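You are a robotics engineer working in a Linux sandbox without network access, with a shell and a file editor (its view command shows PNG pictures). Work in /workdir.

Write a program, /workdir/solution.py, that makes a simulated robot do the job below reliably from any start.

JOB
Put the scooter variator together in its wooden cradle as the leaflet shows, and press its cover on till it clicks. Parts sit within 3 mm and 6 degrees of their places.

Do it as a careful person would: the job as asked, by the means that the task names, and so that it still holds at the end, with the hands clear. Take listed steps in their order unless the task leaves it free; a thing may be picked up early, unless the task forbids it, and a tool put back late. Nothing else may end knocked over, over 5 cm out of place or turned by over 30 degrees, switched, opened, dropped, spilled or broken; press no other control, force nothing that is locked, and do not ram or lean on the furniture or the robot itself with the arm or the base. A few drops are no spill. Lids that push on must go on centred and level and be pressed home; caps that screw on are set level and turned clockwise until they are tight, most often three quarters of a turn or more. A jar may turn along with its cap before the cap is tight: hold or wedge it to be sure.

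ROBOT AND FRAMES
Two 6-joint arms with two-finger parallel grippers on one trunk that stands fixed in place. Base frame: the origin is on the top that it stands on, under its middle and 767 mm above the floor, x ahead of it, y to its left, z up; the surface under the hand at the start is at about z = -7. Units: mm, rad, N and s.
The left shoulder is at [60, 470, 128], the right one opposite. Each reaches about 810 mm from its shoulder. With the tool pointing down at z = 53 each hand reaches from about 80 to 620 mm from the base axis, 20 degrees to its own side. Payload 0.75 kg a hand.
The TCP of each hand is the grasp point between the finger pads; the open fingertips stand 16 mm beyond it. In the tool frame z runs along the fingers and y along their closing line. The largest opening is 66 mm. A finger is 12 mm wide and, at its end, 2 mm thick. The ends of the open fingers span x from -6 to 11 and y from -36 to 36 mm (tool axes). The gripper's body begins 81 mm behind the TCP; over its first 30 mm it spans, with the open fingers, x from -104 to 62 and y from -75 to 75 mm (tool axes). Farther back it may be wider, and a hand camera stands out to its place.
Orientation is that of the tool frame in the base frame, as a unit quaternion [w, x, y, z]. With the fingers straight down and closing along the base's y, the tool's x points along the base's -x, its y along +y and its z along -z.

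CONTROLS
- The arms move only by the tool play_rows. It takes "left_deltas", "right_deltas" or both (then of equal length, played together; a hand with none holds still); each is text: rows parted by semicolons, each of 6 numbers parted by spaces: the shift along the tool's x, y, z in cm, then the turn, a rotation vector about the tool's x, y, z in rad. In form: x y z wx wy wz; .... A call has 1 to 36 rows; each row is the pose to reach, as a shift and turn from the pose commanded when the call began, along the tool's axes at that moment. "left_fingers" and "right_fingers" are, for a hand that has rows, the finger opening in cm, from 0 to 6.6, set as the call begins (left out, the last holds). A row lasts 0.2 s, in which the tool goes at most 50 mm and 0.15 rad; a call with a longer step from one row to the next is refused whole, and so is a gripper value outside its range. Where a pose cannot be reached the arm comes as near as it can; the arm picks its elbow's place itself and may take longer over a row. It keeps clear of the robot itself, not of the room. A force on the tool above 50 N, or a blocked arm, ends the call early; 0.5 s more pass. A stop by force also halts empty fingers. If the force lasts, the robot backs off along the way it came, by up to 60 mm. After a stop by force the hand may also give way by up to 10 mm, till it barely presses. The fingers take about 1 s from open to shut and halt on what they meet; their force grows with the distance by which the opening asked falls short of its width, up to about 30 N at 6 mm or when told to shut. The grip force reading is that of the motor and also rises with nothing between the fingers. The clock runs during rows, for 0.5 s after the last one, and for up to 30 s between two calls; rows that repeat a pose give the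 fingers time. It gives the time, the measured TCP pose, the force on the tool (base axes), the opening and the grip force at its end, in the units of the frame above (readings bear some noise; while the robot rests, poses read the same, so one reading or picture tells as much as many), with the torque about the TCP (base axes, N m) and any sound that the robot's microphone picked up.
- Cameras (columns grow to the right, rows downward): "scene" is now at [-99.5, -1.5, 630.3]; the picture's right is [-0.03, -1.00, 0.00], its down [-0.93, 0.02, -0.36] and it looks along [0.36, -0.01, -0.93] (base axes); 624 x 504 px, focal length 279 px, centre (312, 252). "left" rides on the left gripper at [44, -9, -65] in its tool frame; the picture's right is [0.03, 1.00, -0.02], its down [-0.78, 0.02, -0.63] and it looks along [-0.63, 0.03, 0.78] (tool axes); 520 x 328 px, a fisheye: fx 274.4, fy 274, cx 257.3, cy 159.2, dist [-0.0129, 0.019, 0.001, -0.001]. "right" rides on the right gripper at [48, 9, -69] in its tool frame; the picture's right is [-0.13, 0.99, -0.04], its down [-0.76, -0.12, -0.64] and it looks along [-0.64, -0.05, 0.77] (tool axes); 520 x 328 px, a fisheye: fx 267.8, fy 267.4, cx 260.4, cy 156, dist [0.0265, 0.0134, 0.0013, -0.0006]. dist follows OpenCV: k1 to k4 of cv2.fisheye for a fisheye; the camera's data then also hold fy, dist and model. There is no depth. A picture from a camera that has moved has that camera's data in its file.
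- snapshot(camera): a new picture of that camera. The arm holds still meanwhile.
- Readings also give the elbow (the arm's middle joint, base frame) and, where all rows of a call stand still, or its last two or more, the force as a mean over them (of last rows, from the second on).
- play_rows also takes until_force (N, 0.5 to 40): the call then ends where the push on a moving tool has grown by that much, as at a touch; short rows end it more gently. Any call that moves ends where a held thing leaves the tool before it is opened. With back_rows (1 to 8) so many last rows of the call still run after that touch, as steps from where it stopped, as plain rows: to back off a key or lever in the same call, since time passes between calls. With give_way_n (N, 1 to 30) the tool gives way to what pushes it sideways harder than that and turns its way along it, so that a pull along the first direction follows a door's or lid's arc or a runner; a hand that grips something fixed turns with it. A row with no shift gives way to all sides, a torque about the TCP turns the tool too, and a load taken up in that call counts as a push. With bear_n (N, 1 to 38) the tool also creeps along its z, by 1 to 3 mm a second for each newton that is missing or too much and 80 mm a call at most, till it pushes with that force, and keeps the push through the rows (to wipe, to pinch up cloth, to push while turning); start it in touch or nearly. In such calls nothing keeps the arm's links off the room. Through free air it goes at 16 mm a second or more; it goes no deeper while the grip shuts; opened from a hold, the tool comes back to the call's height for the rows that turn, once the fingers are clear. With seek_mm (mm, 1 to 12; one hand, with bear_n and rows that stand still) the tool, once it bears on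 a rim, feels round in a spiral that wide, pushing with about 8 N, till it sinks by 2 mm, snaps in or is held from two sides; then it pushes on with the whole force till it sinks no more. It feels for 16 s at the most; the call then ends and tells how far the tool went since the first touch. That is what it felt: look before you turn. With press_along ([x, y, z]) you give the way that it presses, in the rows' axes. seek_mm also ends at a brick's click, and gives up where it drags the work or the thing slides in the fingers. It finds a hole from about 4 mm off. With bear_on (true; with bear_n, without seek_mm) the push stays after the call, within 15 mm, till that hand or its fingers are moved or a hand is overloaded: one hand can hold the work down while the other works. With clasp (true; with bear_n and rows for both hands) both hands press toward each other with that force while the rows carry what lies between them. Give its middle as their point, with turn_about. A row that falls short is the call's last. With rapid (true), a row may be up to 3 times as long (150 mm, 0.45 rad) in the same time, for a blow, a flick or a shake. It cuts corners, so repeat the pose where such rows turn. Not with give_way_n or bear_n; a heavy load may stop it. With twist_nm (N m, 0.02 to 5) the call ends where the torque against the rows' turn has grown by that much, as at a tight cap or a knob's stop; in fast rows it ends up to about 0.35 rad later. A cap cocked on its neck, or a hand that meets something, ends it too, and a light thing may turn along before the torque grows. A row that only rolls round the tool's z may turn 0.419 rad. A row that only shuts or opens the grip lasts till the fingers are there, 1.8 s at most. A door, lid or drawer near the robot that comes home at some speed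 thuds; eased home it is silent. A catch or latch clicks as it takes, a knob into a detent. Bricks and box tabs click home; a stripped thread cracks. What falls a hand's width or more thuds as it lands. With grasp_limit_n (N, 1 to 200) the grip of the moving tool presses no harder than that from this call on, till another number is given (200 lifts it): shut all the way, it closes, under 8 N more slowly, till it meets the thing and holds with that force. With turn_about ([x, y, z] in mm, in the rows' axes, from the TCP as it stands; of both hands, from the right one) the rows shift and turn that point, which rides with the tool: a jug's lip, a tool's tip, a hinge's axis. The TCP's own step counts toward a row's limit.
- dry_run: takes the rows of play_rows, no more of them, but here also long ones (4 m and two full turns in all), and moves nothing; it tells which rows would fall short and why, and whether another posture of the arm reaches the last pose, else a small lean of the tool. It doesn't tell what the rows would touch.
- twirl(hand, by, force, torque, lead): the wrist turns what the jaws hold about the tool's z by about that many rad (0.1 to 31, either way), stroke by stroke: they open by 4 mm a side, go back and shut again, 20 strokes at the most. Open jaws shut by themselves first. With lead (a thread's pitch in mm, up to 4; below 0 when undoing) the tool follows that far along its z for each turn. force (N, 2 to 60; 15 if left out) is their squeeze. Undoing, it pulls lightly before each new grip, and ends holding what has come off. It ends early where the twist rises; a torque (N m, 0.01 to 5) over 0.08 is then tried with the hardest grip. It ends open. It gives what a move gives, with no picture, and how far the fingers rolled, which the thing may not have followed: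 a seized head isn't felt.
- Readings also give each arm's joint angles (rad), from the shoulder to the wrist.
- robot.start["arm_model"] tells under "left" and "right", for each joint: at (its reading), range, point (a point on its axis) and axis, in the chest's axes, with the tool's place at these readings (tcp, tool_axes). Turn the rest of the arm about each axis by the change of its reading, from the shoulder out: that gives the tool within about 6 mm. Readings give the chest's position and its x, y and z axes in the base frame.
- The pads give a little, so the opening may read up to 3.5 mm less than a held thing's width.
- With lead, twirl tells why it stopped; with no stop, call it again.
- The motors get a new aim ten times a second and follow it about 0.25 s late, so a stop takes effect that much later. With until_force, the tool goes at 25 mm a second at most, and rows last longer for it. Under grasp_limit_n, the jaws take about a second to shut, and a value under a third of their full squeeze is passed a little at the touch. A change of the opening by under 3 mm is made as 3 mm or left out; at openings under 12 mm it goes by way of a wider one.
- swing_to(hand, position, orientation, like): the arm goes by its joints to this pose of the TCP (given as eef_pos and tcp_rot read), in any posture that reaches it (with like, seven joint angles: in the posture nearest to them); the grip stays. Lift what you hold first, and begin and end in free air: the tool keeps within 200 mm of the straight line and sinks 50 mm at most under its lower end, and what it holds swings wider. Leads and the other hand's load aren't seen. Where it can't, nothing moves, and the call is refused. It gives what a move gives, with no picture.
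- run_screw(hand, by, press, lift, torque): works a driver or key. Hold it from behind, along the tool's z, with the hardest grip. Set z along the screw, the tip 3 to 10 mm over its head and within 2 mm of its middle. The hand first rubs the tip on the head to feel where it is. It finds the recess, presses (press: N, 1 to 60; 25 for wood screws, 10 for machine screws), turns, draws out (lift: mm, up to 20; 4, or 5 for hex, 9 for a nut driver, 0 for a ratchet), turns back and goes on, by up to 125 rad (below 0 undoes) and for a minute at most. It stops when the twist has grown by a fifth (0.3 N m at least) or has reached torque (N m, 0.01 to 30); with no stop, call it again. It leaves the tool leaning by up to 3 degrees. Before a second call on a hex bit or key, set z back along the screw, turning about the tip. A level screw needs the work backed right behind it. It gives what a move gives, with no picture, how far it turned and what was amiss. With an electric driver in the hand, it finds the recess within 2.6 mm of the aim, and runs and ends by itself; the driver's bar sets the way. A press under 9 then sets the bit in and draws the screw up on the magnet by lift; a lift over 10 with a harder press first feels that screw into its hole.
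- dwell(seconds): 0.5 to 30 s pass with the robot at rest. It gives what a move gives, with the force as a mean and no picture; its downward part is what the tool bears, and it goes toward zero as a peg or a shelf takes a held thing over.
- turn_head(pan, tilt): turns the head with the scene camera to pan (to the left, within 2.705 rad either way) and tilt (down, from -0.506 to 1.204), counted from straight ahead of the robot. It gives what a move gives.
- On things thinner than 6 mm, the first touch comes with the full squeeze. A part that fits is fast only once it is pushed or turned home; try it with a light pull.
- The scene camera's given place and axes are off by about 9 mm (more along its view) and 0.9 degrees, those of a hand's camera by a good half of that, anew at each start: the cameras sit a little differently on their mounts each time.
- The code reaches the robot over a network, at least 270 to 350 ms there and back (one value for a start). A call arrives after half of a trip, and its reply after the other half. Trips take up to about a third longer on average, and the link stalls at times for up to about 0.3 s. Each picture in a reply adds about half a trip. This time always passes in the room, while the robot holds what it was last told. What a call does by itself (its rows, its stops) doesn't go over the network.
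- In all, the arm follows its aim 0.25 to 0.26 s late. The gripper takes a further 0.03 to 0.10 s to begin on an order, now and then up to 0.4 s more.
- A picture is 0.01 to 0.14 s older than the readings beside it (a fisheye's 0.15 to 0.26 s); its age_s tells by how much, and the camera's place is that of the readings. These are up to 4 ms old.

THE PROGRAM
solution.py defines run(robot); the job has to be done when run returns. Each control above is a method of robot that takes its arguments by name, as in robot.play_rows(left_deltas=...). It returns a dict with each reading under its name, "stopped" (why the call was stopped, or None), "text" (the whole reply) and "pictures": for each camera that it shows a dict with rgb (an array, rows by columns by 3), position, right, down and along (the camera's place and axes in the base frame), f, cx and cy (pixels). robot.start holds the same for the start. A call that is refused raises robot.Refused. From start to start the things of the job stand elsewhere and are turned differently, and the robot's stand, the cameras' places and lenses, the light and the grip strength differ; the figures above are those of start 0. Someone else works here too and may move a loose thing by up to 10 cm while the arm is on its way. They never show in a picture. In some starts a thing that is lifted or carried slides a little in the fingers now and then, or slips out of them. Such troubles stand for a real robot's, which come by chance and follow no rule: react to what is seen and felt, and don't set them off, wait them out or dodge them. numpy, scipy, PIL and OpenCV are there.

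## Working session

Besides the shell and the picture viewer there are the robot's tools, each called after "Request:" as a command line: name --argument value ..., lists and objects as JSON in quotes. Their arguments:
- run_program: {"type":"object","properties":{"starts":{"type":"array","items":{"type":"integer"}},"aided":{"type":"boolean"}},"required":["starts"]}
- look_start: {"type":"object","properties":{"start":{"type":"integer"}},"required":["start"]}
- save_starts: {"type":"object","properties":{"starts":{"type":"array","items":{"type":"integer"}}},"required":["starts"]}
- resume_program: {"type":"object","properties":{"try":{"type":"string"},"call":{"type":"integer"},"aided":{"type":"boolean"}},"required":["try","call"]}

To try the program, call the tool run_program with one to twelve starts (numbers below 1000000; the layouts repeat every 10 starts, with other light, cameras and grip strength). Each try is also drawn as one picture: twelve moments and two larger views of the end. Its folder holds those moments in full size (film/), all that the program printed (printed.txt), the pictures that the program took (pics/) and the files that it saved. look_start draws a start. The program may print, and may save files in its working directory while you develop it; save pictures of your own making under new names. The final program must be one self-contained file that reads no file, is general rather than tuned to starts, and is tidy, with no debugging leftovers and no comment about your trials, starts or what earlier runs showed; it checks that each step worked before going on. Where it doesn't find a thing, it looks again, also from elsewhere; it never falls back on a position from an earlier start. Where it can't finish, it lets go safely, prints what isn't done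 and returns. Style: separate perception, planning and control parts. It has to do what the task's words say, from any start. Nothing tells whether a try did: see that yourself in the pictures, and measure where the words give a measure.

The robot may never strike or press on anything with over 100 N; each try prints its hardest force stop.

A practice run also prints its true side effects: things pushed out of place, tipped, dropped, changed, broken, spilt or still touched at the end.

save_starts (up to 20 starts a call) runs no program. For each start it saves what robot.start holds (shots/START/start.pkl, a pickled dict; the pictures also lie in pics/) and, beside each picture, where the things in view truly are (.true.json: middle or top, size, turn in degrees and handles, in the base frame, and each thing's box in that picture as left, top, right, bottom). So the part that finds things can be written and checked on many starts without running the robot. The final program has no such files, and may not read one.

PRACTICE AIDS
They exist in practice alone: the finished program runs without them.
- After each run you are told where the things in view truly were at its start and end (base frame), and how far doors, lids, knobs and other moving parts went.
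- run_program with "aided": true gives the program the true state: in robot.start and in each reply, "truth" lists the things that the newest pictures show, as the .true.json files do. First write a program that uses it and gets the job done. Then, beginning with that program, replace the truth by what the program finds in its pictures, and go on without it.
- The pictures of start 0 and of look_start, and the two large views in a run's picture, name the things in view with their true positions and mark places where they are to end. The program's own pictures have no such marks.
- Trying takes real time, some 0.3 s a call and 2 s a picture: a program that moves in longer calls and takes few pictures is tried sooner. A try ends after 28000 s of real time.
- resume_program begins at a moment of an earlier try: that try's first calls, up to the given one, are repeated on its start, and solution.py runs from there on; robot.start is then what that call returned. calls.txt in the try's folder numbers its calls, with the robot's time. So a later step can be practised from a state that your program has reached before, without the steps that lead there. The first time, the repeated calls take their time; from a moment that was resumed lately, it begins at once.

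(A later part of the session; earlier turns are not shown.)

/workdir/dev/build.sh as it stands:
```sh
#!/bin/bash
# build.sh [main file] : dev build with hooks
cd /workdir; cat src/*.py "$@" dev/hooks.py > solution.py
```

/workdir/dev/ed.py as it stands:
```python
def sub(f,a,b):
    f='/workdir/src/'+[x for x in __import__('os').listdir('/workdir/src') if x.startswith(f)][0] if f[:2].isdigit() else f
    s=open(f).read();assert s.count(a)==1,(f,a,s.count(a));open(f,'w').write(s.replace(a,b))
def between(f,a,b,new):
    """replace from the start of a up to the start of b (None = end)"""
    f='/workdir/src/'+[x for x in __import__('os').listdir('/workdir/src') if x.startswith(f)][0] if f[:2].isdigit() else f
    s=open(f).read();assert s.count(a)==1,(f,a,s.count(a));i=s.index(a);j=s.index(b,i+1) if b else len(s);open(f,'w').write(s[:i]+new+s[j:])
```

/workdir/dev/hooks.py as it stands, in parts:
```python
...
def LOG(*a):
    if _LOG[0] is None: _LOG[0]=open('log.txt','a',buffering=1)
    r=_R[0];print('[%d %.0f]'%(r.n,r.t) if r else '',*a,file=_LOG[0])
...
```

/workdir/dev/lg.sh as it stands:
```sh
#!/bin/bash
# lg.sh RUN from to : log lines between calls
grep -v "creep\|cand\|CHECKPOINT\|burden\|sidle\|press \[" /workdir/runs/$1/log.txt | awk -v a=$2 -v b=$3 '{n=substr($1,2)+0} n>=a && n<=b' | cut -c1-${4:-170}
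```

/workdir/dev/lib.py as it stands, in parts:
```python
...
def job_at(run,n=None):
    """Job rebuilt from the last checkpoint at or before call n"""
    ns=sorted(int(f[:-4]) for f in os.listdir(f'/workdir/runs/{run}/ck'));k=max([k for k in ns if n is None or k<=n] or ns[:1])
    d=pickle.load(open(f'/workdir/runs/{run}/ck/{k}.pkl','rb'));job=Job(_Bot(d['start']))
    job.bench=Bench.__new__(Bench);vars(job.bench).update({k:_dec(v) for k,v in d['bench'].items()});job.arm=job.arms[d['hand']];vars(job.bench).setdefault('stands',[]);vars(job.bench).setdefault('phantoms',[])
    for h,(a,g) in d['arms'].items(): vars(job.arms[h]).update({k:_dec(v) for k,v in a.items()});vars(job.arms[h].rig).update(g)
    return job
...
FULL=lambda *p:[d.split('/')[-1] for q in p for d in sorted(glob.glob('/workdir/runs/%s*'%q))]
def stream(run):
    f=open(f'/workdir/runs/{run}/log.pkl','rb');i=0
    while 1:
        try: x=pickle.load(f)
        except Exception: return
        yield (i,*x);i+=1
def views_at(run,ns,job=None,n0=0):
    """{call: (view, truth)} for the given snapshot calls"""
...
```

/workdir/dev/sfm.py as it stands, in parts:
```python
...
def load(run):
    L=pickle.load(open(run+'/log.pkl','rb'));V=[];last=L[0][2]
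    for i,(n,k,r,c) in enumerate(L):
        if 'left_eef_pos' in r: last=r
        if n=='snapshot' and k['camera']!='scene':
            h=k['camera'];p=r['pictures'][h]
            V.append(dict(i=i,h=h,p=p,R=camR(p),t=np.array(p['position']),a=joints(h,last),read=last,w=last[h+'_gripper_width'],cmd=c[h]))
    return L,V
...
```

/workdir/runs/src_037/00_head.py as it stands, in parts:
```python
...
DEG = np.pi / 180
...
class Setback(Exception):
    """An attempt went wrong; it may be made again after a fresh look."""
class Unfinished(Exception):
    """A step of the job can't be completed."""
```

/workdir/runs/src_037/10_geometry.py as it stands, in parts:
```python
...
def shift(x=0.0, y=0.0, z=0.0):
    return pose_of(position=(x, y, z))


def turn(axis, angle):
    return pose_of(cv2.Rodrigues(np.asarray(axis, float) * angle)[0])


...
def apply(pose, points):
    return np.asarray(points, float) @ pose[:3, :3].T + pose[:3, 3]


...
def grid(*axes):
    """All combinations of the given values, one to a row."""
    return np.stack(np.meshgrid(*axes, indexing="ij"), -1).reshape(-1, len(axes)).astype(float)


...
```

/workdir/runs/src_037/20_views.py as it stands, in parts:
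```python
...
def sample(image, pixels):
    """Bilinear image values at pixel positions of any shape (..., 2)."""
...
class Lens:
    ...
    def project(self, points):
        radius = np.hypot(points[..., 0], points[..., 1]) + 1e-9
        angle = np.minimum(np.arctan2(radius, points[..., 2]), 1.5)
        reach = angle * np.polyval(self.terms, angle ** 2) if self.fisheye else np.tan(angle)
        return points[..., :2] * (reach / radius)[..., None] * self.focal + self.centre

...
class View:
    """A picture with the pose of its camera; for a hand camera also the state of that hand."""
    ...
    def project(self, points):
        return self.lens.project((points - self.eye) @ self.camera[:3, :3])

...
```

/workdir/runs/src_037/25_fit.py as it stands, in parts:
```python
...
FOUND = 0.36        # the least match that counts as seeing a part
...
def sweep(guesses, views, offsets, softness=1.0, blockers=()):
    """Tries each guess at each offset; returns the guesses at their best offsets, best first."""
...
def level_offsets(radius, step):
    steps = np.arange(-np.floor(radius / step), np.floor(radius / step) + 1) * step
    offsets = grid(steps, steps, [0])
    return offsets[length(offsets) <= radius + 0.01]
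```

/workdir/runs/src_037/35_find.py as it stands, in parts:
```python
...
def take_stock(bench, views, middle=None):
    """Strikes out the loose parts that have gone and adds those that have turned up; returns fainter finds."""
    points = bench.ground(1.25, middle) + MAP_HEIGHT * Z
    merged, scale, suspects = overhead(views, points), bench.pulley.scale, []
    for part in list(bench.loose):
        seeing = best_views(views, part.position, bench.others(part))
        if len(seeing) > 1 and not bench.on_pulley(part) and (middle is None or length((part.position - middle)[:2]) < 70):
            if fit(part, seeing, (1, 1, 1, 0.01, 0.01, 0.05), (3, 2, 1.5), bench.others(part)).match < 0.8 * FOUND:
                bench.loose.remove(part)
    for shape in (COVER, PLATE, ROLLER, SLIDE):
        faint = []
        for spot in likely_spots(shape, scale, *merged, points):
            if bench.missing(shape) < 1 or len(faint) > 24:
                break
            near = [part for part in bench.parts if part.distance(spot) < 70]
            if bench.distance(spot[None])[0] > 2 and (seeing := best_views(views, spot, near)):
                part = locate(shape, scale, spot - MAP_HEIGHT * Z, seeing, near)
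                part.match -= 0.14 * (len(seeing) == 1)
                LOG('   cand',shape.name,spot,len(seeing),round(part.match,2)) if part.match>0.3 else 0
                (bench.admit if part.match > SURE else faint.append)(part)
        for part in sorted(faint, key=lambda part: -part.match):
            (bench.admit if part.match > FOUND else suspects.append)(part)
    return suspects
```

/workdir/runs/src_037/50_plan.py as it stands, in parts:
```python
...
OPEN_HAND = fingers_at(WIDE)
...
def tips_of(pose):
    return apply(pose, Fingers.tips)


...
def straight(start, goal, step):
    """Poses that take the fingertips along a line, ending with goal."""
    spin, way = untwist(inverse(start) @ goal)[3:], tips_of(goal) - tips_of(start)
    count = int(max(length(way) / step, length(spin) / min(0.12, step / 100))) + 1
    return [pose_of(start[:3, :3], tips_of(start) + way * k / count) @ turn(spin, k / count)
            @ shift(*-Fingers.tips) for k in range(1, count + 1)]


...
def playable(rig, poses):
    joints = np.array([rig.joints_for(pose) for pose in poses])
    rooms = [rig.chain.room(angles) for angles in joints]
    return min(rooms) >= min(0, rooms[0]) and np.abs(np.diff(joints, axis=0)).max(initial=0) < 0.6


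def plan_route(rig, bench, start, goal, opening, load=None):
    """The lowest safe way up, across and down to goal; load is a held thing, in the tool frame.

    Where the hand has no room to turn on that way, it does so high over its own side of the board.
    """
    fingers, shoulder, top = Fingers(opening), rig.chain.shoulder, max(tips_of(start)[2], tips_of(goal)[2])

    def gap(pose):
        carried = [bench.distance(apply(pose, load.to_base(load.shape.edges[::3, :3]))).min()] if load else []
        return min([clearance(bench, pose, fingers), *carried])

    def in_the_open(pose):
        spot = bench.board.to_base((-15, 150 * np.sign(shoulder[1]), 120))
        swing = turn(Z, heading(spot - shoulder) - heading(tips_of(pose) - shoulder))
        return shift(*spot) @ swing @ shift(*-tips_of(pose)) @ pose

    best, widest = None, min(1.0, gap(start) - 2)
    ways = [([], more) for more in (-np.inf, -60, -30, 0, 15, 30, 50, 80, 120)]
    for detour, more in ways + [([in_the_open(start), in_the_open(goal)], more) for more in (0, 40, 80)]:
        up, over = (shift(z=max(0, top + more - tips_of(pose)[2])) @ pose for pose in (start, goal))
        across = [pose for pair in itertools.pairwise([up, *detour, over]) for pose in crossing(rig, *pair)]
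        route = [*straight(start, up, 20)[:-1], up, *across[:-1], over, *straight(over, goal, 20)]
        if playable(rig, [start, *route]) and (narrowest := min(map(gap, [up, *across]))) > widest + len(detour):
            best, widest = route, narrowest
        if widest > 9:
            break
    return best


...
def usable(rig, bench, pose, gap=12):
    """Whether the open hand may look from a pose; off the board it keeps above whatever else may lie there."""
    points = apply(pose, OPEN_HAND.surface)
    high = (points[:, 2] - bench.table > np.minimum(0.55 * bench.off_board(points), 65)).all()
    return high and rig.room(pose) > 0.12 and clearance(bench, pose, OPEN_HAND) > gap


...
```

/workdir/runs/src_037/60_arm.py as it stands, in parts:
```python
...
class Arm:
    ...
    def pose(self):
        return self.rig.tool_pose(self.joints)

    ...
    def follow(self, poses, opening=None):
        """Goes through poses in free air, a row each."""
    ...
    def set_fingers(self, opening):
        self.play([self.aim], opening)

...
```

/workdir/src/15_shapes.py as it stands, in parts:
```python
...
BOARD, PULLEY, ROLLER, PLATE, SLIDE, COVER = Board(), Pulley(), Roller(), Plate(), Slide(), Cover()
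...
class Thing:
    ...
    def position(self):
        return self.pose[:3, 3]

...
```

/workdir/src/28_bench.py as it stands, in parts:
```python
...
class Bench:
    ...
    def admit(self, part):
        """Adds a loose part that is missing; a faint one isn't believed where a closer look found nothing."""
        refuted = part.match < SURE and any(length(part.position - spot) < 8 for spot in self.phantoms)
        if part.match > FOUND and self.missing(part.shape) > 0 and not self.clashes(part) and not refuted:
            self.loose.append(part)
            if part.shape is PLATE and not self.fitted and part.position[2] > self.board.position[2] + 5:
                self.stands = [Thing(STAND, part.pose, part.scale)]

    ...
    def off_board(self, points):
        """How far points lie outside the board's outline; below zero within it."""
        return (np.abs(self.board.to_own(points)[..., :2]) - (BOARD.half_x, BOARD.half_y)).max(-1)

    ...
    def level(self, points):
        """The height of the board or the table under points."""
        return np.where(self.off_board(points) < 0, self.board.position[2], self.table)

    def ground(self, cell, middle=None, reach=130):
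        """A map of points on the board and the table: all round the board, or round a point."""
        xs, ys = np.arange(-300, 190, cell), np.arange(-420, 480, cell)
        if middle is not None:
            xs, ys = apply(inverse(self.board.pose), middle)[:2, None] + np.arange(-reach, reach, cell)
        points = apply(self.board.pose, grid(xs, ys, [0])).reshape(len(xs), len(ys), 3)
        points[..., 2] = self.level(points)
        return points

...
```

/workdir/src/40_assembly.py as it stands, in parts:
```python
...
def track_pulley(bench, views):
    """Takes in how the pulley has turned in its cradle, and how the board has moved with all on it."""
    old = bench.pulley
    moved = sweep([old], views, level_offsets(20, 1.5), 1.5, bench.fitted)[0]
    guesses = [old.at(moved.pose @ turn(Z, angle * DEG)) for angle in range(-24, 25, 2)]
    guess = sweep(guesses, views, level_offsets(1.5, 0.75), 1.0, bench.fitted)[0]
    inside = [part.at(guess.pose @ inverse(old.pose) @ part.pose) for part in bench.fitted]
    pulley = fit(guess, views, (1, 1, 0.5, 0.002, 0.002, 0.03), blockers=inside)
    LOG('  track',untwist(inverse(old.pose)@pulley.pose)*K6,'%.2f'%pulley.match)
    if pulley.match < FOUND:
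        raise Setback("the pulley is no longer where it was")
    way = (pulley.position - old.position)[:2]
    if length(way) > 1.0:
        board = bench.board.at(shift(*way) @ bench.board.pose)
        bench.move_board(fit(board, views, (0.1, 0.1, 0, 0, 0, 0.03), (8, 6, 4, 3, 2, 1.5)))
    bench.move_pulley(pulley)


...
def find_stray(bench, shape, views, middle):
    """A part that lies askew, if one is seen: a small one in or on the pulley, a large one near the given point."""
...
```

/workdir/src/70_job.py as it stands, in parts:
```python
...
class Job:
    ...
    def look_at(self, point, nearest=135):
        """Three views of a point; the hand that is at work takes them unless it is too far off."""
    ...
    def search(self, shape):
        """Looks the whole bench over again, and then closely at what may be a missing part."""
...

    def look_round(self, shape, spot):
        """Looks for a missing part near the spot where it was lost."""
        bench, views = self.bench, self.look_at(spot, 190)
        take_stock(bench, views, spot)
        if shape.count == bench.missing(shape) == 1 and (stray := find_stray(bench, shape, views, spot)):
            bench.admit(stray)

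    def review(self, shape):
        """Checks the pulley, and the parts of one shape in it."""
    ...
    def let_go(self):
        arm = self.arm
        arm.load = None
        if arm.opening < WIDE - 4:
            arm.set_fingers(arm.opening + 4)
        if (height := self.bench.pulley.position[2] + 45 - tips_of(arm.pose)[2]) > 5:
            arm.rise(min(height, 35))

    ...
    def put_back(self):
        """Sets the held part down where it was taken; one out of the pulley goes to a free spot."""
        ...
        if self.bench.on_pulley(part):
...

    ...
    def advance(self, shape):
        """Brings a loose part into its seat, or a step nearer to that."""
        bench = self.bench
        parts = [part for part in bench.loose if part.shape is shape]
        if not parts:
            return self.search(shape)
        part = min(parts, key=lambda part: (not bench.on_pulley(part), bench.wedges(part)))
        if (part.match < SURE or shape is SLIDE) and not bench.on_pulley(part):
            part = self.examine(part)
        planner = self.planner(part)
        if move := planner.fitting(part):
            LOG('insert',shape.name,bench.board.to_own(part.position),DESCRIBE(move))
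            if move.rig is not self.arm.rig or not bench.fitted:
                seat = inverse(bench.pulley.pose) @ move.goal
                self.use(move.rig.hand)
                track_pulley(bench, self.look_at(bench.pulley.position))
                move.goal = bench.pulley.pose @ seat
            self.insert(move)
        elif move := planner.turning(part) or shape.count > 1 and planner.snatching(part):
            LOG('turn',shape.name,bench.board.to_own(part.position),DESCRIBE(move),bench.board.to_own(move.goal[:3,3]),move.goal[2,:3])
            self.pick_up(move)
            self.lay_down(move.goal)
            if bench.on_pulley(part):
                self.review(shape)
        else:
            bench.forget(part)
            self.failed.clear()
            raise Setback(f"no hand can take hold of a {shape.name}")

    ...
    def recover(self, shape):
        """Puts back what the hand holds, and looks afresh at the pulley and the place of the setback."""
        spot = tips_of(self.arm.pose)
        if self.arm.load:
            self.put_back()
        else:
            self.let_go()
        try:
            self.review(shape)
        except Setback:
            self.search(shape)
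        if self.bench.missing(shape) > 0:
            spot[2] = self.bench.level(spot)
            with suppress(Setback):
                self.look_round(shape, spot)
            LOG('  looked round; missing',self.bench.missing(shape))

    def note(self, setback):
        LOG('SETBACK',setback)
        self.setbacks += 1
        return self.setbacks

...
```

```bash
cd /workdir && cp -r src runs/src_039 && cat > /tmp/e.py <<'E'
from ed import *
sub('50','''        if playable(rig, [start, *route]) and (narrowest := min(map(gap, [up, *across]))) > widest + len(detour):
            best, widest = route, narrowest
''','''        to_beat = widest + (2 if best and detour else 0)
        if playable(rig, [start, *route]) and (narrowest := min(map(gap, [up, *across]))) > to_beat:
            best, widest = route, narrowest
''')
sub('50','''    """Whether the open hand may look from a pose; off the board it keeps above whatever else may lie there."""
    points = apply(pose, OPEN_HAND.surface)
    high = (points[:, 2] - bench.table > np.minimum(0.55 * bench.off_board(points), 65)).all()
''','''    """Whether the open hand may look from a pose."""
    points = apply(pose, OPEN_HAND.surface)
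    high = (points[:, 2] > bench.unknown_height(points)).all()
''')
sub('28','''    def ground(self, cell''','''    def unknown_height(self, points):
        """How high things unaccounted for may reach: clutter off the board, or a large part that has gone astray."""
        if self.pulley and (self.missing(PLATE) or self.missing(COVER)):
            return self.pulley.position[2] + 45
        return self.table + np.minimum(0.55 * self.off_board(points), 65)

    def ground(self, cell''')
sub('40','''    old = bench.pulley
    moved = sweep([old], views, level_offsets(20, 1.5), 1.5, bench.fitted)[0]''','''    old, contents = bench.pulley, [*bench.fitted, *filter(bench.on_pulley, bench.loose)]
    moved = sweep([old], views, level_offsets(20, 1.5), 1.5, contents)[0]''')
sub('40','''level_offsets(1.5, 0.75), 1.0, bench.fitted)[0]''','''level_offsets(1.5, 0.75), 1.0, contents)[0]''')
sub('40','''@ part.pose) for part in bench.fitted]
    pulley = fit''','''@ part.pose) for part in contents]
    pulley = fit''')
sub('35','''            (bench.admit if part.match > FOUND else suspects.append)(part)
    return suspects''','''            (bench.admit if part.match > FOUND else suspects.append)(part)
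    return [part for part in suspects if part.match > 0.6 * FOUND]''')
sub('70','''    def look_round(self, shape, spot):
        """Looks for a missing part near the spot where it was lost."""
        bench, views = self.bench, self.look_at(spot, 190)
        take_stock(bench, views, spot)
        if shape.count == bench.missing(shape) == 1 and (stray := find_stray(bench, shape, views, spot)):
            bench.admit(stray)
''','''    def seek(self, shape):
        """Searches from changing viewpoints till a missing part turns up."""
        missing = self.bench.missing(shape)
        for _ in range(4):
            self.search(shape)
            if self.bench.missing(shape) < missing:
                return
        raise Unfinished(f"a {shape.name} was not found")

    def look_round(self, shape, spot):
        """If a part is missing, looks for it near the spot where it was lost."""
        bench = self.bench
        if bench.missing(shape) < 1:
            return
        with suppress(Setback):
            views = self.look_at(spot, 190)
            take_stock(bench, views, spot)
            if shape.count == bench.missing(shape) == 1 and (stray := find_stray(bench, shape, views, spot)):
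                bench.admit(stray)
        LOG('  looked round; missing',self.bench.missing(shape))
''')
sub('70','''            return self.search(shape)
''','''            return self.seek(shape)
''')
between('70','''        spot = tips_of(self.arm.pose)
''','''    def note''','''        spot = tips_of(self.arm.pose)
        spot[2] = self.bench.level(spot)
        if self.arm.load:
            self.put_back()
        else:
            self.let_go()
        if shape.count == 1:            # a large part that has gone astray may hide the pulley
            self.look_round(shape, spot)
        try:
            self.review(shape)
        except Setback:
            self.search(shape)
        self.look_round(shape, spot)

''')
E
cd dev && python3 /tmp/e.py 2>&1 || PYTHONPATH=/workdir/dev python3 /tmp/e.py; cd ..; cat dev/resume.sh dev/x7.py; dev/lg.sh 039_start102 0 9999 140 | grep -A12 "injected drop slide" | grep -v "seen r\|track\|plate r\|review\|  off" | tail -22;  grep "SETBACK\|examined" runs/039_start102/log.txt | tail -n +8 | head -24 | cut -c1-110
```

```text
Traceback (most recent call last):
  File "/tmp/e.py", line 1, in <module>
    from ed import *
ModuleNotFoundError: No module named 'ed'
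#!/bin/bash
# resume.sh RUN CALL [x.py]: dev build that starts from a checkpoint
cd /workdir; r=$1; n=$2; shift 2; dev/build.sh "$@"; echo "_N=$n;_STATE='$(base64 -w0 runs/$r/ck/$n.pkl)'" >> solution.py

def _asm(self):
    n=len(self.bench.fitted);s=self.setbacks;shape=next(s for s in ORDER if self.bench.free_seats(s))
    if not any(self.bench.on_pulley(p) for p in self.bench.loose): self.review(shape)
    self.persist(self.advance, shape, lambda: len(self.bench.fitted)>n or self.setbacks>s+4)
Job.assemble=_asm
[468 882] !! injected drop slide piece [209.25  46.36  59.67]
[470 884] SETBACK injected
[484 927]   looked round; missing 0
[484 927] SETBACK no hand can take hold of a slide piece
[496 972]   looked round; missing 0
[502 987]   examined [-81.81 216.28   8.69] [-0.01  0.01  1.  ] 0.78
[502 987] insert slide piece [-81.81 216.28   8.69] left yaw -51 pitch 0 room 0.66 -> yaw -174 pitch -0 room 0.73 w 14.8/23.8
[502 987]   examined [-81.81 216.28   8.69] [-0.01  0.01  1.  ] 0.78
[541 1052]   examined [-118.89  165.64   -2.72] [-0.01  0.02  1.  ] 0.69
[582 1132]   examined [-225.07   56.99   -2.49] [-0.02  0.03 -1.  ] 0.45
[582 1132] SETBACK no hand can take hold of a slide piece
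[601 1207]   examined [-225.02   56.58   -2.65] [-0.01 -0.01 -1.  ] 0.44
[601 1207] SETBACK no hand can take hold of a slide piece
[620 1274]   examined [-70.44 159.45   7.83] [-0.    0.02  1.  ] 0.13
[620 1274] SETBACK the slide piece is not where it was expected
[698 1484]   examined [-136.55 -361.91   -5.38] [ 1.   -0.01 -0.01] 0.14
[705 1499]   examined [155.56 370.97  -2.99] [-0.   -0.01  1.  ] 0.15
[712 1517]   examined [ -21.98 -338.27   -4.27] [0. 0. 1.] 0.11
[807 1765]   examined [150.16 489.98  -3.33] [-0.01 -0.    1.  ] 0.14
[813 1780]   examined [158.97 362.74  -2.34] [ 0.02 -0.    1.  ] 0.14
[819 1794]   examined [-58.5  219.11   6.75] [ 1.    0.03 -0.  ] 0.15
[889 1983]   examined [107.58 371.33  -3.85] [ 0.02  1.   -0.01] 0.12
[895 1994]   examined [156.16 363.8   -2.61] [-0.01 -0.02  1.  ] 0.15
[902 2013]   examined [-127.66 -361.     -2.12] [-0.01  1.   -0.01] 0.18
[972 2196]   examined [151.37 490.49  -2.85] [ 0.   -0.01  1.  ] 0.13
[979 2221]   examined [-191.07   44.79   -3.73] [-0.01 -0.01  1.  ] 0.13
[986 2241]   examined [-122.05 -355.57   -1.01] [-1.    0.    0.02] 0.18
[1055 2421]   examined [ 98.83 261.64   5.41] [ 0.02 -0.    1.  ] 0.14
[1062 2442]   examined [  -1.2  -409.61   -3.13] [-1.  0.  0.] 0.12
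[1069 2460]   examined [152.56 490.15  -1.33] [ 0.   -1.   -0.02] 0.14
[1139 2649]   examined [122.9  -26.37  -2.06] [0.01 0.03 1.  ] 0.13
```

```bash
cd /workdir && cat dev/drop.py; cat src/15_shapes.py | sed -n 1,272p
```

```text
_play=Arm.play;_DROP={}
def _dplay(self,aims,opening=None):
    rng=_DROP.setdefault('rng',None) or np.random.default_rng(int(abs(sum(self.robot.start['pictures']['left']['position']))*100));_DROP['rng']=rng
    s=self.load and self.load.shape
    if s and len(aims)>3 and _DROP.get(s,0)<(2 if s.count>1 else 1) and rng.random()<{ROLLER:.012,SLIDE:.025,PLATE:.05,COVER:.05}[s]*len(aims):
        _DROP[s]=_DROP.get(s,0)+1;k=rng.integers(2,len(aims));_play(self,aims[:k])
        LOG('!! injected drop',s.name,apply(self.pose,self.load.position));self.load=None
        _play(self,aims[k:k+1],self.opening+6);self.set_fingers(0)
        raise Setback('injected')
    _play(self,aims,opening)
Arm.play=_dplay
# ======================================================================================
# Models of the parts and the hand
#
# Edges are arrays with a point and its tangent in each row. Bulk is a list of rough blocks
# for the hands to keep off. The sizes are nominal: one scale factor, measured on the
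# pulley, applies to all parts.
# ======================================================================================

SKIN = 0.2      # solids are this much smaller than their edges, so as not to hide them


def lines(*corners, spacing=0.8):
    """Edge samples along a chain of straight lines."""
    rows = []
    for a, b in itertools.pairwise(np.array(corners, float)):
        count = max(1, round(length(b - a) / spacing))
        rows += [np.r_[a + (b - a) * (k + 1) / (count + 1), unit(b - a)] for k in range(count)]
    return np.array(rows)


def ring(radius, z, count, start=0.0, end=2 * np.pi):
    """Edge samples along an arc about the z axis."""
    angles = start + (np.arange(count) + 0.5) / count * (end - start)
    cos, sin, flat = np.cos(angles), np.sin(angles), np.zeros(count)
    return np.c_[radius * cos, radius * sin, flat + z, -sin, cos, flat]


def flanks(eye, radius, bottom, top):
    """The two outlines of a cylinder about the z axis, as seen from eye."""
    spread = np.arccos(min(1.0, radius / (length(eye[:2]) + 1e-9)))
    edge = lines((radius, 0, bottom), (radius, 0, top))
    return np.vstack([turned(edge, turn(Z, heading(eye) + side * spread)) for side in (1, -1)])


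def turned(edges, pose):
    return apply(pose, edges.reshape(-1, 3)).reshape(-1, 6)


def around(edges, count):
    return np.vstack([turned(edges, turn(Z, 2 * np.pi * k / count)) for k in range(count)])


def mirrored(*edges):
    return np.vstack([*edges, np.vstack(edges) * (1, -1, 1, 1, -1, 1)])


def sector(points, count):
    """Radius, then x and |y| within the nearest of count equal sectors, then z."""
    radius = np.hypot(points[..., 0], points[..., 1])
    angle = wrap(np.arctan2(points[..., 1], points[..., 0]), 2 * np.pi / count)
    return radius, radius * np.cos(angle), np.abs(radius * np.sin(angle)), points[..., 2]


def within(values, low, high):
    return (values > low + SKIN) & (values < high - SKIN)


def block(half_x, half_y, bottom, top, pose=np.eye(4), rounding=0.0, bore=-np.inf):
    half = np.array([half_x, half_y, (top - bottom) / 2])
    return inverse(pose @ shift(z=(bottom + top) / 2)), half, rounding, bore


def drum(radius, bottom, top, pose=np.eye(4), bore=-np.inf):
    return block(0, 0, bottom, top, pose, radius, bore)


def spun(period, step, *poses):
    """The given poses, each turned about z in steps (degrees)."""
    return [turn(Z, angle * DEG) @ pose for pose in poses for angle in np.arange(0, period, step)]


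def leanings(most, step):
    """Turns that lean the z axis every way, about a step apart (degrees)."""
    return [pose for lean in np.arange(0, most + 1, step)
            for pose in spun(360, 360 / max(1, round(360 * np.sin(lean * DEG) / step)), turn(Y, lean * DEG))]


class Shape:
    """What has only bulk; the parts add their edges and tell which points they hide."""

    def __init__(self, *bulk):
        self.bulk = bulk or getattr(self, "bulk", ())

    def outlines(self, eye):
        return np.zeros((0, 6))

    def contains(self, points):
        return np.zeros(points.shape[:-1], bool)

    def uprightness(self, pose):
        return pose[2, 2]


class Board(Shape):
    """Origin in the middle of the top, x toward the leaflet."""
    half_x, half_y, thickness = 109.5, 267.0, 10.0
    grooves, groove_half = np.array([(-0.85, 162, 0), (-57.8, 162, 0)]), 68.0      # each between two rails
    bulk = [block(half_x, half_y, -thickness, 0),
            *[block(2.2, 68, 0, 3, shift(*groove + x * X)) for groove in grooves for x in (-9, 9)]]

    @cached_property
    def edges(self):
        x, y = self.half_x, self.half_y
        return mirrored(lines((-x, 0, 0), (-x, y, 0), (x, y, 0), (x, 0, 0), spacing=5))


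class Pulley(Shape):
    """Origin on the top of the hub, x toward one of the three guide ribs."""
    name = "pulley"
    bore, hub, rim_inner, rim_outer, rim_top = 9.67, 15.8, 45.16, 47.73, 2.13
    wedge_top, channel = -6.8, 8.7
    rib_inner, rib_outer, rib_half, rib_top, rib_ridge = 36.6, 45.2, 1.85, 9.6, 0.9
    cradle_inner, cradle_outer, cradle_top = 51.28, 61.0, -17.26
    height = 30.7
    count, girth, rests = 1, cradle_outer, spun(120, 6, shift(z=height))
    bulk = [drum(cradle_outer, -height, cradle_top), drum(cradle_inner, cradle_top, -10),
            drum(rim_inner, -20, wedge_top), drum(hub, -20, 0),
            drum(rim_outer + 0.5, cradle_top, rim_top, bore=rim_inner),
            *[block(4.5, 1.8, 0, 10.2, pose=turn(Z, k * 120 * DEG) @ shift(41)) for k in range(3)]]

    @cached_property
    def edges(self):
        wedge = turned(mirrored(lines((18, self.channel, self.wedge_top),
                                      (42, self.channel, self.wedge_top), spacing=2)), turn(Z, 30 * DEG))
        rib = mirrored(lines((self.rib_inner, self.rib_half, -6), (self.rib_inner, self.rib_half, 7.5)),
                       lines((self.rib_outer, self.rib_half, 3), (self.rib_outer, self.rib_half, 7.5)),
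                       lines((37.5, self.rib_ridge, self.rib_top), (44, self.rib_ridge, self.rib_top)))
        return np.vstack([ring(self.bore, 0, 48), ring(self.hub, 0, 60), around(wedge, 6), around(rib, 3),
                          ring(self.rim_inner, self.rim_top, 96), ring(self.rim_outer, self.rim_top, 96),
                          ring(self.cradle_inner, self.cradle_top, 96)])

    def outlines(self, eye):
        return flanks(eye, self.hub, -6, 0)

    def contains(self, points):
        r, x, y, z = sector(points, 3)
        across = sector(apply(turn(Z, 30 * DEG), points), 6)[2]
        return (within(r, self.bore, self.hub) & (z < -SKIN)
                | within(r, self.rim_inner, self.rim_outer) & (z < self.rim_top - SKIN)
                | within(x, self.rib_inner, self.rib_outer) & (y < self.rib_half - SKIN) & (z < 8.5)
                | (r < self.rim_inner) & (across > self.channel) & (z < self.wedge_top - SKIN)
                | within(r, self.rim_inner, self.cradle_outer) & (z < self.cradle_top - SKIN))


class Roller(Shape):
    """Origin in the middle, y along the axis."""
    name = "roller"
    radius, half, bevel, core = 8.65, 6.8, 0.55, 6.2
    to_axis = turn(X, -90 * DEG)
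    count, girth, rests = 6, 7.5, spun(180, 15, shift(z=radius)) + [shift(z=half) @ to_axis]
    bulk = [drum(radius, -half, half, to_axis)]
    seats, play = spun(360, 60, turn(Z, 30 * DEG) @ shift(24.7, 0, -9)), (2.0, 4.5)
    twins = spun(360, 180, *[turn(Y, angle * DEG) for angle in range(0, 360, 12)])
    tumbles = [pose @ turn(X, -90 * DEG) for pose in leanings(90, 22.5)]
    grips = [(Y, 2 * half, -2.5), *[(turn(Y, angle * DEG)[:3, 0], 17.3, 3.0) for angle in range(0, 180, 36)]]
    shallow_grip = (Y, 2 * half, -4.5)

    def uprightness(self, pose):
        return -abs(pose[2, 1])

    def tint(self, colours):
        return colours[..., :2].min(-1) - colours[..., 2]

    @cached_property
    def edges(self):
        face = np.vstack([ring(self.radius - self.bevel / 2, self.half - self.bevel / 2, 48),
                          ring(self.core, self.half, 24)])
        return mirrored(turned(face, self.to_axis))

    def outlines(self, eye):
        return turned(flanks(apply(inverse(self.to_axis), eye), self.radius, -5.5, 5.5), self.to_axis)

    def contains(self, points):
        radial = np.hypot(points[..., 0], points[..., 2]) - self.radius
        axial = np.abs(points[..., 1]) - self.half
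        return (radial < -SKIN) & (axial < -SKIN) & (radial + axial < -self.bevel - SKIN)


class Plate(Shape):
    """Origin in the middle of the underside, x toward one of the three notches."""
    name = "ramp plate"
    radius, thickness, notch_floor, notch_half = 44.3, 2.0, 33.0, 5.66
    bore, hub, hub_shoulder, hub_face, height, fillet = 6.16, 13.1, 10.2, 12.3, 11.5, 16.2
    count, girth, rests = 1, radius, spun(120, 6, shift(z=10), shift())
    bulk = [drum(radius, 0, thickness), drum(hub, 0, height)]
    seats, play, twins = [shift()], (1.0, 2.5), spun(360, 120, shift())
    pinch, grips = 7.4, [(pose[:3, 0], 26.2, 1.4) for pose in spun(180, 15, shift())]

    @cached_property
    def edges(self):
        gap, top = np.arcsin(self.notch_half / self.radius), self.thickness
        notch = mirrored(lines((self.notch_floor, 0, top), (self.notch_floor, self.notch_half, top),
                               (self.radius - 0.5, self.notch_half, top), spacing=0.6))
        rim = [ring(self.radius, z, 36, gap, 120 * DEG - gap) for z in (0, top)]
        return np.vstack([around(np.vstack([notch, *rim]), 3), ring(self.bore, self.height, 36),
                          ring(self.hub_face, self.height, 30), ring(self.fillet, top, 30)])

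    def outlines(self, eye):
        return flanks(eye, self.hub, 5, self.hub_shoulder)

    def contains(self, points):
        r, x, y, z = sector(points, 3)
        notch = (x > self.notch_floor - SKIN) & (y < self.notch_half + SKIN)
        return ((r < self.radius - SKIN) & within(z, 0, self.thickness) & ~notch
                | (r < self.hub - SKIN) & within(z, 0, self.height))


class Slide(Shape):
    """A U-shaped head on a narrower stem. Origin in the middle, z to the head, x out of the slot."""
    name = "slide piece"
    half_x, half_y, half_z = 6.2, 7.35, 7.24
    shoulder, stem_back, stem_half, slot_floor, slot_half, bevel = -1.5, -4.3, 5.55, -1.06, 1.94, 1.0
    count, girth = 3, 7.5
    rests = spun(360, 15, shift(z=half_z), shift(z=half_z) @ turn(Y, np.pi),
                  shift(z=half_x) @ turn(Y, np.pi / 2), shift(z=half_x) @ turn(Y, -np.pi / 2),
                  shift(z=half_y) @ turn(X, np.pi / 2), shift(z=half_y) @ turn(X, -np.pi / 2))
    bulk = [block(half_x, half_y, -half_z, half_z)]
    seats, play, twins = spun(360, 120, shift(37.6, 0, 3.4)), (1.5, 4.5), [shift()]
    tumbles = [lean @ spin for lean in leanings(180, 30) for spin in spun(360, 30, shift())]
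    pinch, grips = 2.9, [(Y, 2 * half_y, 1.4), (X, 2 * half_x, 1.4), (Z, 2 * half_z, 1.4)]

    def tint(self, colours):
        return colours.min(-1)

    @cached_property
    def edges(self):
        x, y, z, slot = self.half_x, self.half_y, self.half_z, self.slot_half
        neck, back, stem, bevel = self.shoulder, self.stem_back, self.stem_half, self.bevel
        posts = [(-x, y, neck, z), (x, y, neck, z), (x, slot, 1 - z, z),
                 (back, stem, 1 - z, neck), (x, stem, 1 - z, neck)]
        return mirrored(
            lines((-x, 0, z), (-x, y, z), (x, y, z), (x, slot, z),
                  (self.slot_floor, slot, z), (self.slot_floor, 0, z)),
            lines((-x, 0, neck), (-x, y, neck), (x, y, neck), (x, stem, neck),
                  (back, stem, neck), (back, 0, neck)),
            lines((back + bevel, 0, -z), (back + bevel, stem - bevel, -z), (x, stem - bevel, -z),
                  (x, slot, -z), (self.slot_floor, slot, -z), (self.slot_floor, 0, -z)),
            *[lines((a, b, low), (a, b, high)) for a, b, low, high in posts])

    def contains(self, points):
        x, y, z = points[..., 0], np.abs(points[..., 1]), points[..., 2]
        head = (x > SKIN - self.half_x) & (y < self.half_y - SKIN) & (z > self.shoulder + SKIN)
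        stem = (x > self.stem_back + self.bevel) & (y < self.stem_half - self.bevel)
        slot = (x > self.slot_floor - SKIN) & (y < self.slot_half + SKIN)
        return (head | stem) & ~slot & (x < self.half_x - SKIN) & within(z, -self.half_z, self.half_z)


class Cover(Shape):
    """Origin in the middle of the skirt's lower edge."""
    name = "cover"
    neck_inner, neck, height, roof, roof_radius = 16.75, 18.0, 28.7, 19.25, 45.56
    wall, wall_top, skirt, skirt_top, radius = 46.7, 18.0, 49.2, 8.9, 49.5
    count, girth, rests = 1, 48.0, [shift()]
    bulk = [drum(radius, 0, roof), drum(neck, 0, height)]
    seats, play, twins = [shift(z=-4.6)], (2.6, 3.0), spun(360, 15, shift())
    pinch, grips = 23.2, [(pose[:3, 0], 36.0, 1.4) for pose in spun(180, 15, shift())]

    @cached_property
    def edges(self):
        return np.vstack([ring(self.neck_inner, self.height, 60), ring(self.neck, self.roof, 40),
                          ring(self.roof_radius, self.roof, 90), ring(self.skirt, self.skirt_top, 60),
                          ring(self.wall, self.wall_top, 60), ring(self.radius, 0, 90)])

    def outlines(self, eye):
        return flanks(eye, self.neck, self.roof + 1, self.height - 1)

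    def contains(self, points):
        r, z = np.hypot(points[..., 0], points[..., 1]), points[..., 2]
        return ((r < self.neck - SKIN) & within(z, 0, self.height)
                | (r < self.wall - SKIN) & within(z, 0, self.roof)
                | (r < self.skirt - SKIN) & within(z, 0, self.skirt_top))
```

```bash
cd /workdir && cat > dev/x9.py <<'E'

_lu=Job.line_up;_D9=set()
def _dlu(self,seat):
    s=self.arm.load.shape
    if s.count==1 and s not in _D9:
        _D9.add(s);a=self.arm;a.follow(straight(a.pose,shift(-4,-13 if s is PLATE else -25,0)@a.pose,5))
        LOG('!! injected drop',s.name,apply(a.pose,a.load.position));a.load=None;a.set_fingers(a.opening+6);a.set_fingers(0)
        raise Setback('injected')
    return _lu(self,seat)
Job.line_up=_dlu
E
dev/resume.sh 039_start107 285 dev/x9.py; cat > /tmp/t.py <<'E'
from lib import *
ims=[]
for run in FULL('037'):
    job=job_at(run,0);b=job.bench
    V=[v for v,_ in views_at(run,range(1,60),job).values()]
    P=b.board.pose@shift(BOARD.half_x+20,0,-10)@turn(Y,35*DEG)
    pts=apply(P,grid([0],np.arange(260,-260,-1.6),np.arange(330,0,-1.6))).reshape(325,-1,3).transpose(1,0,2)
    v=View(next(stream(run))[3]['pictures']['scene'])
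    ims.append(np.uint8(sample(np.float32(v.rgb),v.project(pts)))[...,::-1])
cv2.imwrite('/tmp/a.png',np.vstack([np.hstack(ims[:5]),np.hstack(ims[5:])]))
E
dev/py /tmp/t.py
```

```text
(no output)
```

View /tmp/a.png

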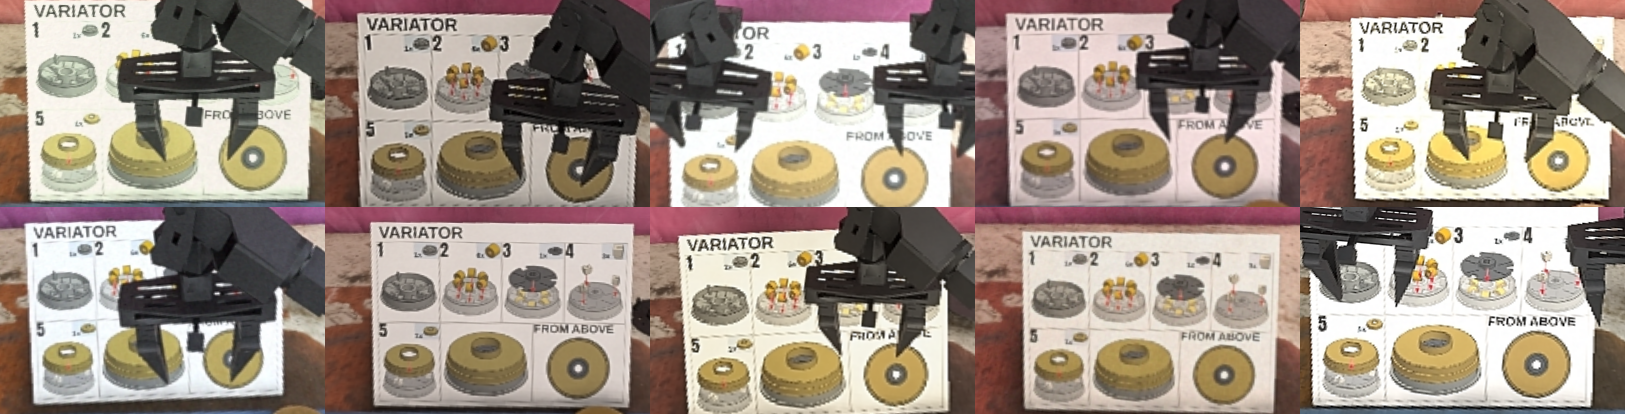

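Request:
resume_program --try "039_start107" --call 285 --aided true

```text
start 107: the program ran to its end; ended at 1700 s after 539 calls; force stops 0; side effects: none; picture: runs/040_start107/film.png
truly, at the start (base frame, mm): yellow roller middle [203.0, 176.0, 13.0], turned 96.0 degrees; yellow roller middle [347.0, 271.0, 13.0], turned 113.0 degrees; yellow roller middle [209.0, 127.0, 13.0], turned -175.0 degrees; yellow roller middle [158.0, 254.0, 13.0], turned 146.0 degrees; yellow roller middle [261.0, 183.0, 13.0], turned 98.0 degrees; yellow roller middle [267.0, 134.0, 13.0], turned 4.0 degrees; ramp plate middle [252.0, -115.0, 20.0], turned -98.0 degrees; slide piece middle [363.0, 322.0, 0.0], turned -46.0 degrees; slide piece middle [233.0, 239.0, 12.0], turned 162.0 degrees; slide piece middle [197.0, 223.0, 12.0], turned -173.0 degrees; variator cover middle [355.0, -181.0, 19.0], turned -77.0 degrees; variator pulley middle [281.0, 19.0, 26.0], turned -83.0 degrees; variator leaflet middle [508.0, 39.0, 125.0], turned -82.0 degrees; blue parts board middle [281.0, 19.0, 6.0], turned -83.0 degrees; cylinder head middle [691.0, 205.0, 44.0], turned -112.0 degrees; rag middle [306.0, -417.0, 11.0], its own corners [[300.0, -406.0, 3.0], [334.0, -428.0, -6.0], [463.0, -383.0, -6.0], [233.0, -344.0, -1.0]], 45% lying open
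truly, at the end (base frame, mm): ramp plate middle [279.0, 21.0, 42.0], turned 38.0 degrees; slide piece middle [302.0, -9.0, 39.0], turned -52.0 degrees; variator cover middle [278.0, 20.0, 46.0], turned -164.0 degrees; rag middle [306.0, -417.0, 11.0], its own corners [[300.0, -406.0, 3.0], [334.0, -428.0, -6.0], [463.0, -383.0, -6.0], [233.0, -344.0, -1.0]], 45% lying open
The variator is together, and its cover has clicked.
```

```bash
cd /workdir && dev/lg.sh 040_start107 0 9999 150 | grep -v "plate r\|  off\|review\|hover" | head -80
```

```text
[285 0] insert ramp plate [ -43.68 -127.67   11.1 ] right yaw -68 pitch -8 room 0.69 -> yaw 69 pitch -8 room 0.61 w 26.6/35.6
[292 679]   track [-0.21  0.26 -0.12 -0.04  0.03 -0.05] 0.85
[302 693]   grip -0.9 [ 0.68 -0.08  1.06 -0.02  0.16  0.  ]
[305 701] !! injected drop ramp plate [272.83   7.23  61.63]
[307 704] SETBACK injected
[315 718]   looked round; missing 0
[321 744]   track [-0.26  0.1   0.05 -0.01  0.    0.32] 0.78
[321 744]     stray
[321 744]     seen r 14.03 a -177.9 z 8.33 yaw -1.0 tilt 12.4 0.67/743 False
[321 744] insert ramp plate [ -7.31 -11.78  40.2 ] right yaw 68 pitch 0 room 0.56 -> yaw 69 pitch -12 room 0.67 w 26.6/35.6
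[330 770]   grip -0.9 [ 0.69  0.32  2.28 -0.07  0.05 -0.09]
[333 774]   held [ 0.4  -0.14  0.14] [0.04 0.16 0.  ] 0.68 pulley [-0.09  0.04] -0.20 0.65
[344 786]   down left 0.5 r 0.62 a 176.8 z 0.47 yaw 0.3 tilt 0.2
[353 801]   track [ 0.08  0.02 -0.03 -0.06 -0.04 -0.31] 0.82
[353 801]     seen r 0.74 a -170.8 z -0.06 yaw 0.4 tilt 0.7 0.81/1002 True
[353 801] centre left yaw -6 pitch 0 room 0.66 -> yaw -6 pitch 0 room 0.66 w 26.6/35.6
[364 822]   grip -0.9 [-0.38  0.01  0.02  0.08 -0.07  0.03]
[372 836]   track [ 0.2  -0.4   0.26  0.    0.    0.29] 0.78
[378 852]   examined [117.18 285.06  -2.63] [-0.01 -0.01  1.  ] 0.77
[378 852] insert slide piece [117.18 285.06  -2.63] left yaw -226 pitch 8 room 0.36 -> yaw -111 pitch 9 room 0.66 w 14.9/23.9
[387 866]   grip -1.3 [-0.46 -0.01 -0.06 -0.05  0.09 -0.38]
[391 877]   held [-0.   -0.08 -0.14] [ 0.49 -0.31 -0.29] 0.63 pulley [-0.06  0.13] -0.20 0.86
[403 890]   down left 0.3 r 37.66 a 0.2 z 3.70 yaw -0.9 tilt 0.6
[412 906]   track [ 0.01 -0.05  0.03  0.11 -0.   -0.42] 0.75
[412 906]     seen r 37.78 a 0.4 z 3.31 yaw -0.8 tilt 0.3 0.73/295 True
[418 918]   examined [-22.27 221.66   8.87] [0.   0.01 1.  ] 0.72
[418 918] insert slide piece [-22.27 221.66   8.87] left yaw -18 pitch 0 room 0.65 -> yaw 8 pitch 0 room 0.68 w 14.9/23.9
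[427 933]   grip -1.3 [ 0.62 -0.16  1.71  0.    0.25  0.33]
[430 938]   held [0.01 0.05 0.67] [-0.05  1.04 -0.4 ] 0.71 pulley [-0.24  0.22] 0.26 0.86
[443 952]   down left -0.6 r 37.32 a 119.8 z 2.79 yaw -239.9 tilt 1.0
[452 966]   track [0.09 0.25 0.25 0.02 0.03 0.04] 0.78
[452 966]     seen r 37.66 a 0.6 z 3.22 yaw -1.8 tilt 0.3 0.75/314 True
[452 966]     seen r 37.75 a 120.1 z 3.21 yaw -239.8 tilt 1.0 0.73/300 True
[458 980]   examined [-58.74 222.25   8.62] [ 0.03  1.   -0.  ] 0.51
[458 980] turn slide piece [-58.74 222.25   8.62] left yaw -83 pitch -32 room 0.23 -> yaw 90 pitch 48 room 0.60 w 12.6/21.6 [ 34.49 202.01   7.24] [0.
[467 997]   grip -1.6 [ 0.79 -0.22  0.13  0.59  0.06  0.42]
[484 1027]   examined [ 35.82 202.01   8.88] [-0.01 -0.01  1.  ] 0.73
[484 1027] insert slide piece [ 35.82 202.01   8.88] left yaw -0 pitch -8 room 0.58 -> yaw -52 pitch -8 room 0.62 w 14.9/23.9
[494 1042]   grip -1.3 [0.19 0.36 1.2  0.27 0.15 0.06]
[497 1047]   held [-0.1  -0.09 -0.12] [-0.67 -0.14 -0.36] 0.61 pulley [0.29 0.12] 0.26 0.81
[508 1059]   down left 0.1 r 37.87 a -119.6 z 3.48 yaw -119.8 tilt 0.5
[517 1074]   track [-0.37 -0.44 -0.38 -0.02 -0.05 -0.15] 0.78
[517 1074]     seen r 37.94 a 0.6 z 3.27 yaw -0.1 tilt 0.4 0.76/315 True
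[517 1074]     seen r 37.86 a 119.7 z 3.06 yaw -238.5 tilt 1.3 0.67/219 True
[517 1074]     seen r 36.95 a -120.1 z 2.91 yaw -119.9 tilt 0.6 0.74/254 True
[517 1074] insert cover [  48.42 -204.3     1.62] right yaw 45 pitch 8 room 0.80 -> yaw -157 pitch 7 room 0.61 w 36.5/45.5
[524 1097]   track [ 0.07  0.55  0.03 -0.12 -0.04  0.24] 0.84
[534 1114]   grip -0.4 [-0.18  0.85  0.84  0.14 -0.18  0.28]
[537 1124] !! injected drop cover [273.63  -5.09  58.79]
[539 1127] SETBACK injected
[546 1141]   looked round; missing 0
[609 1267]   track [ 0.05 -1.12  0.03 -0.03  0.02 -0.39] 0.84
[609 1267]     stray
[609 1267]     seen r 32.96 a -173.6 z -5.25 yaw -64.6 tilt 30.5 0.78/306 False
[609 1267] insert cover [-13.15 -29.65  26.78] right yaw 78 pitch -16 room 0.68 -> yaw -172 pitch 14 room 0.62 w 36.5/45.5
[610 1283] SETBACK the right hand found no place to look from
[673 1405]   track [-0.25 -0.61 -0.19  0.06  0.05  2.14] 0.81
[680 1430]   looked round; missing 1
[744 1562]   examined [ -75.07 -343.19  -10.05] [ 0. -0.  1.] 0.12
[750 1572]   examined [-223.53 -297.57   -9.92] [ 0.01 -0.01  1.  ] 0.17
[756 1584]   track [-0.    0.22 -0.13 -0.06 -0.03 -0.23] 0.51
[756 1584]     stray
[756 1584]     seen r 32.91 a -175.7 z -5.50 yaw -68.3 tilt 30.5 0.86/590 False
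[756 1584] insert cover [-13.08 -29.98  26.25] right yaw 76 pitch -16 room 0.67 -> yaw -170 pitch 14 room 0.63 w 36.5/45.5
[768 1613]   grip -0.2 [ 0.54 -0.06  1.08  0.16 -0.91 -0.1 ]
[771 1620]   held [-0.33 -0.47 -0.53] [0.69 0.43 0.39] 0.84 pulley [ 5.78 -0.18] 0.00 0.48
[787 1637]   down left 0.0 r 0.12 a -120.7 z 1.84 yaw 45.3 tilt 6.0
[796 1653]     seen r 0.00 a 163.1 z -3.93 yaw 0.0 tilt 0.1 0.82/697 True
[807 1668]   grip -0.0 [-0.37 -0.39  2.55 -0.22  0.12  0.18]
[811 1672] !! play_rows None ['heard: snap']
[822 1691]     seen r 0.00 a 147.6 z -5.13 yaw 0.0 tilt 0.2 0.81/690 True
[824 1700] end; cpu 126
```

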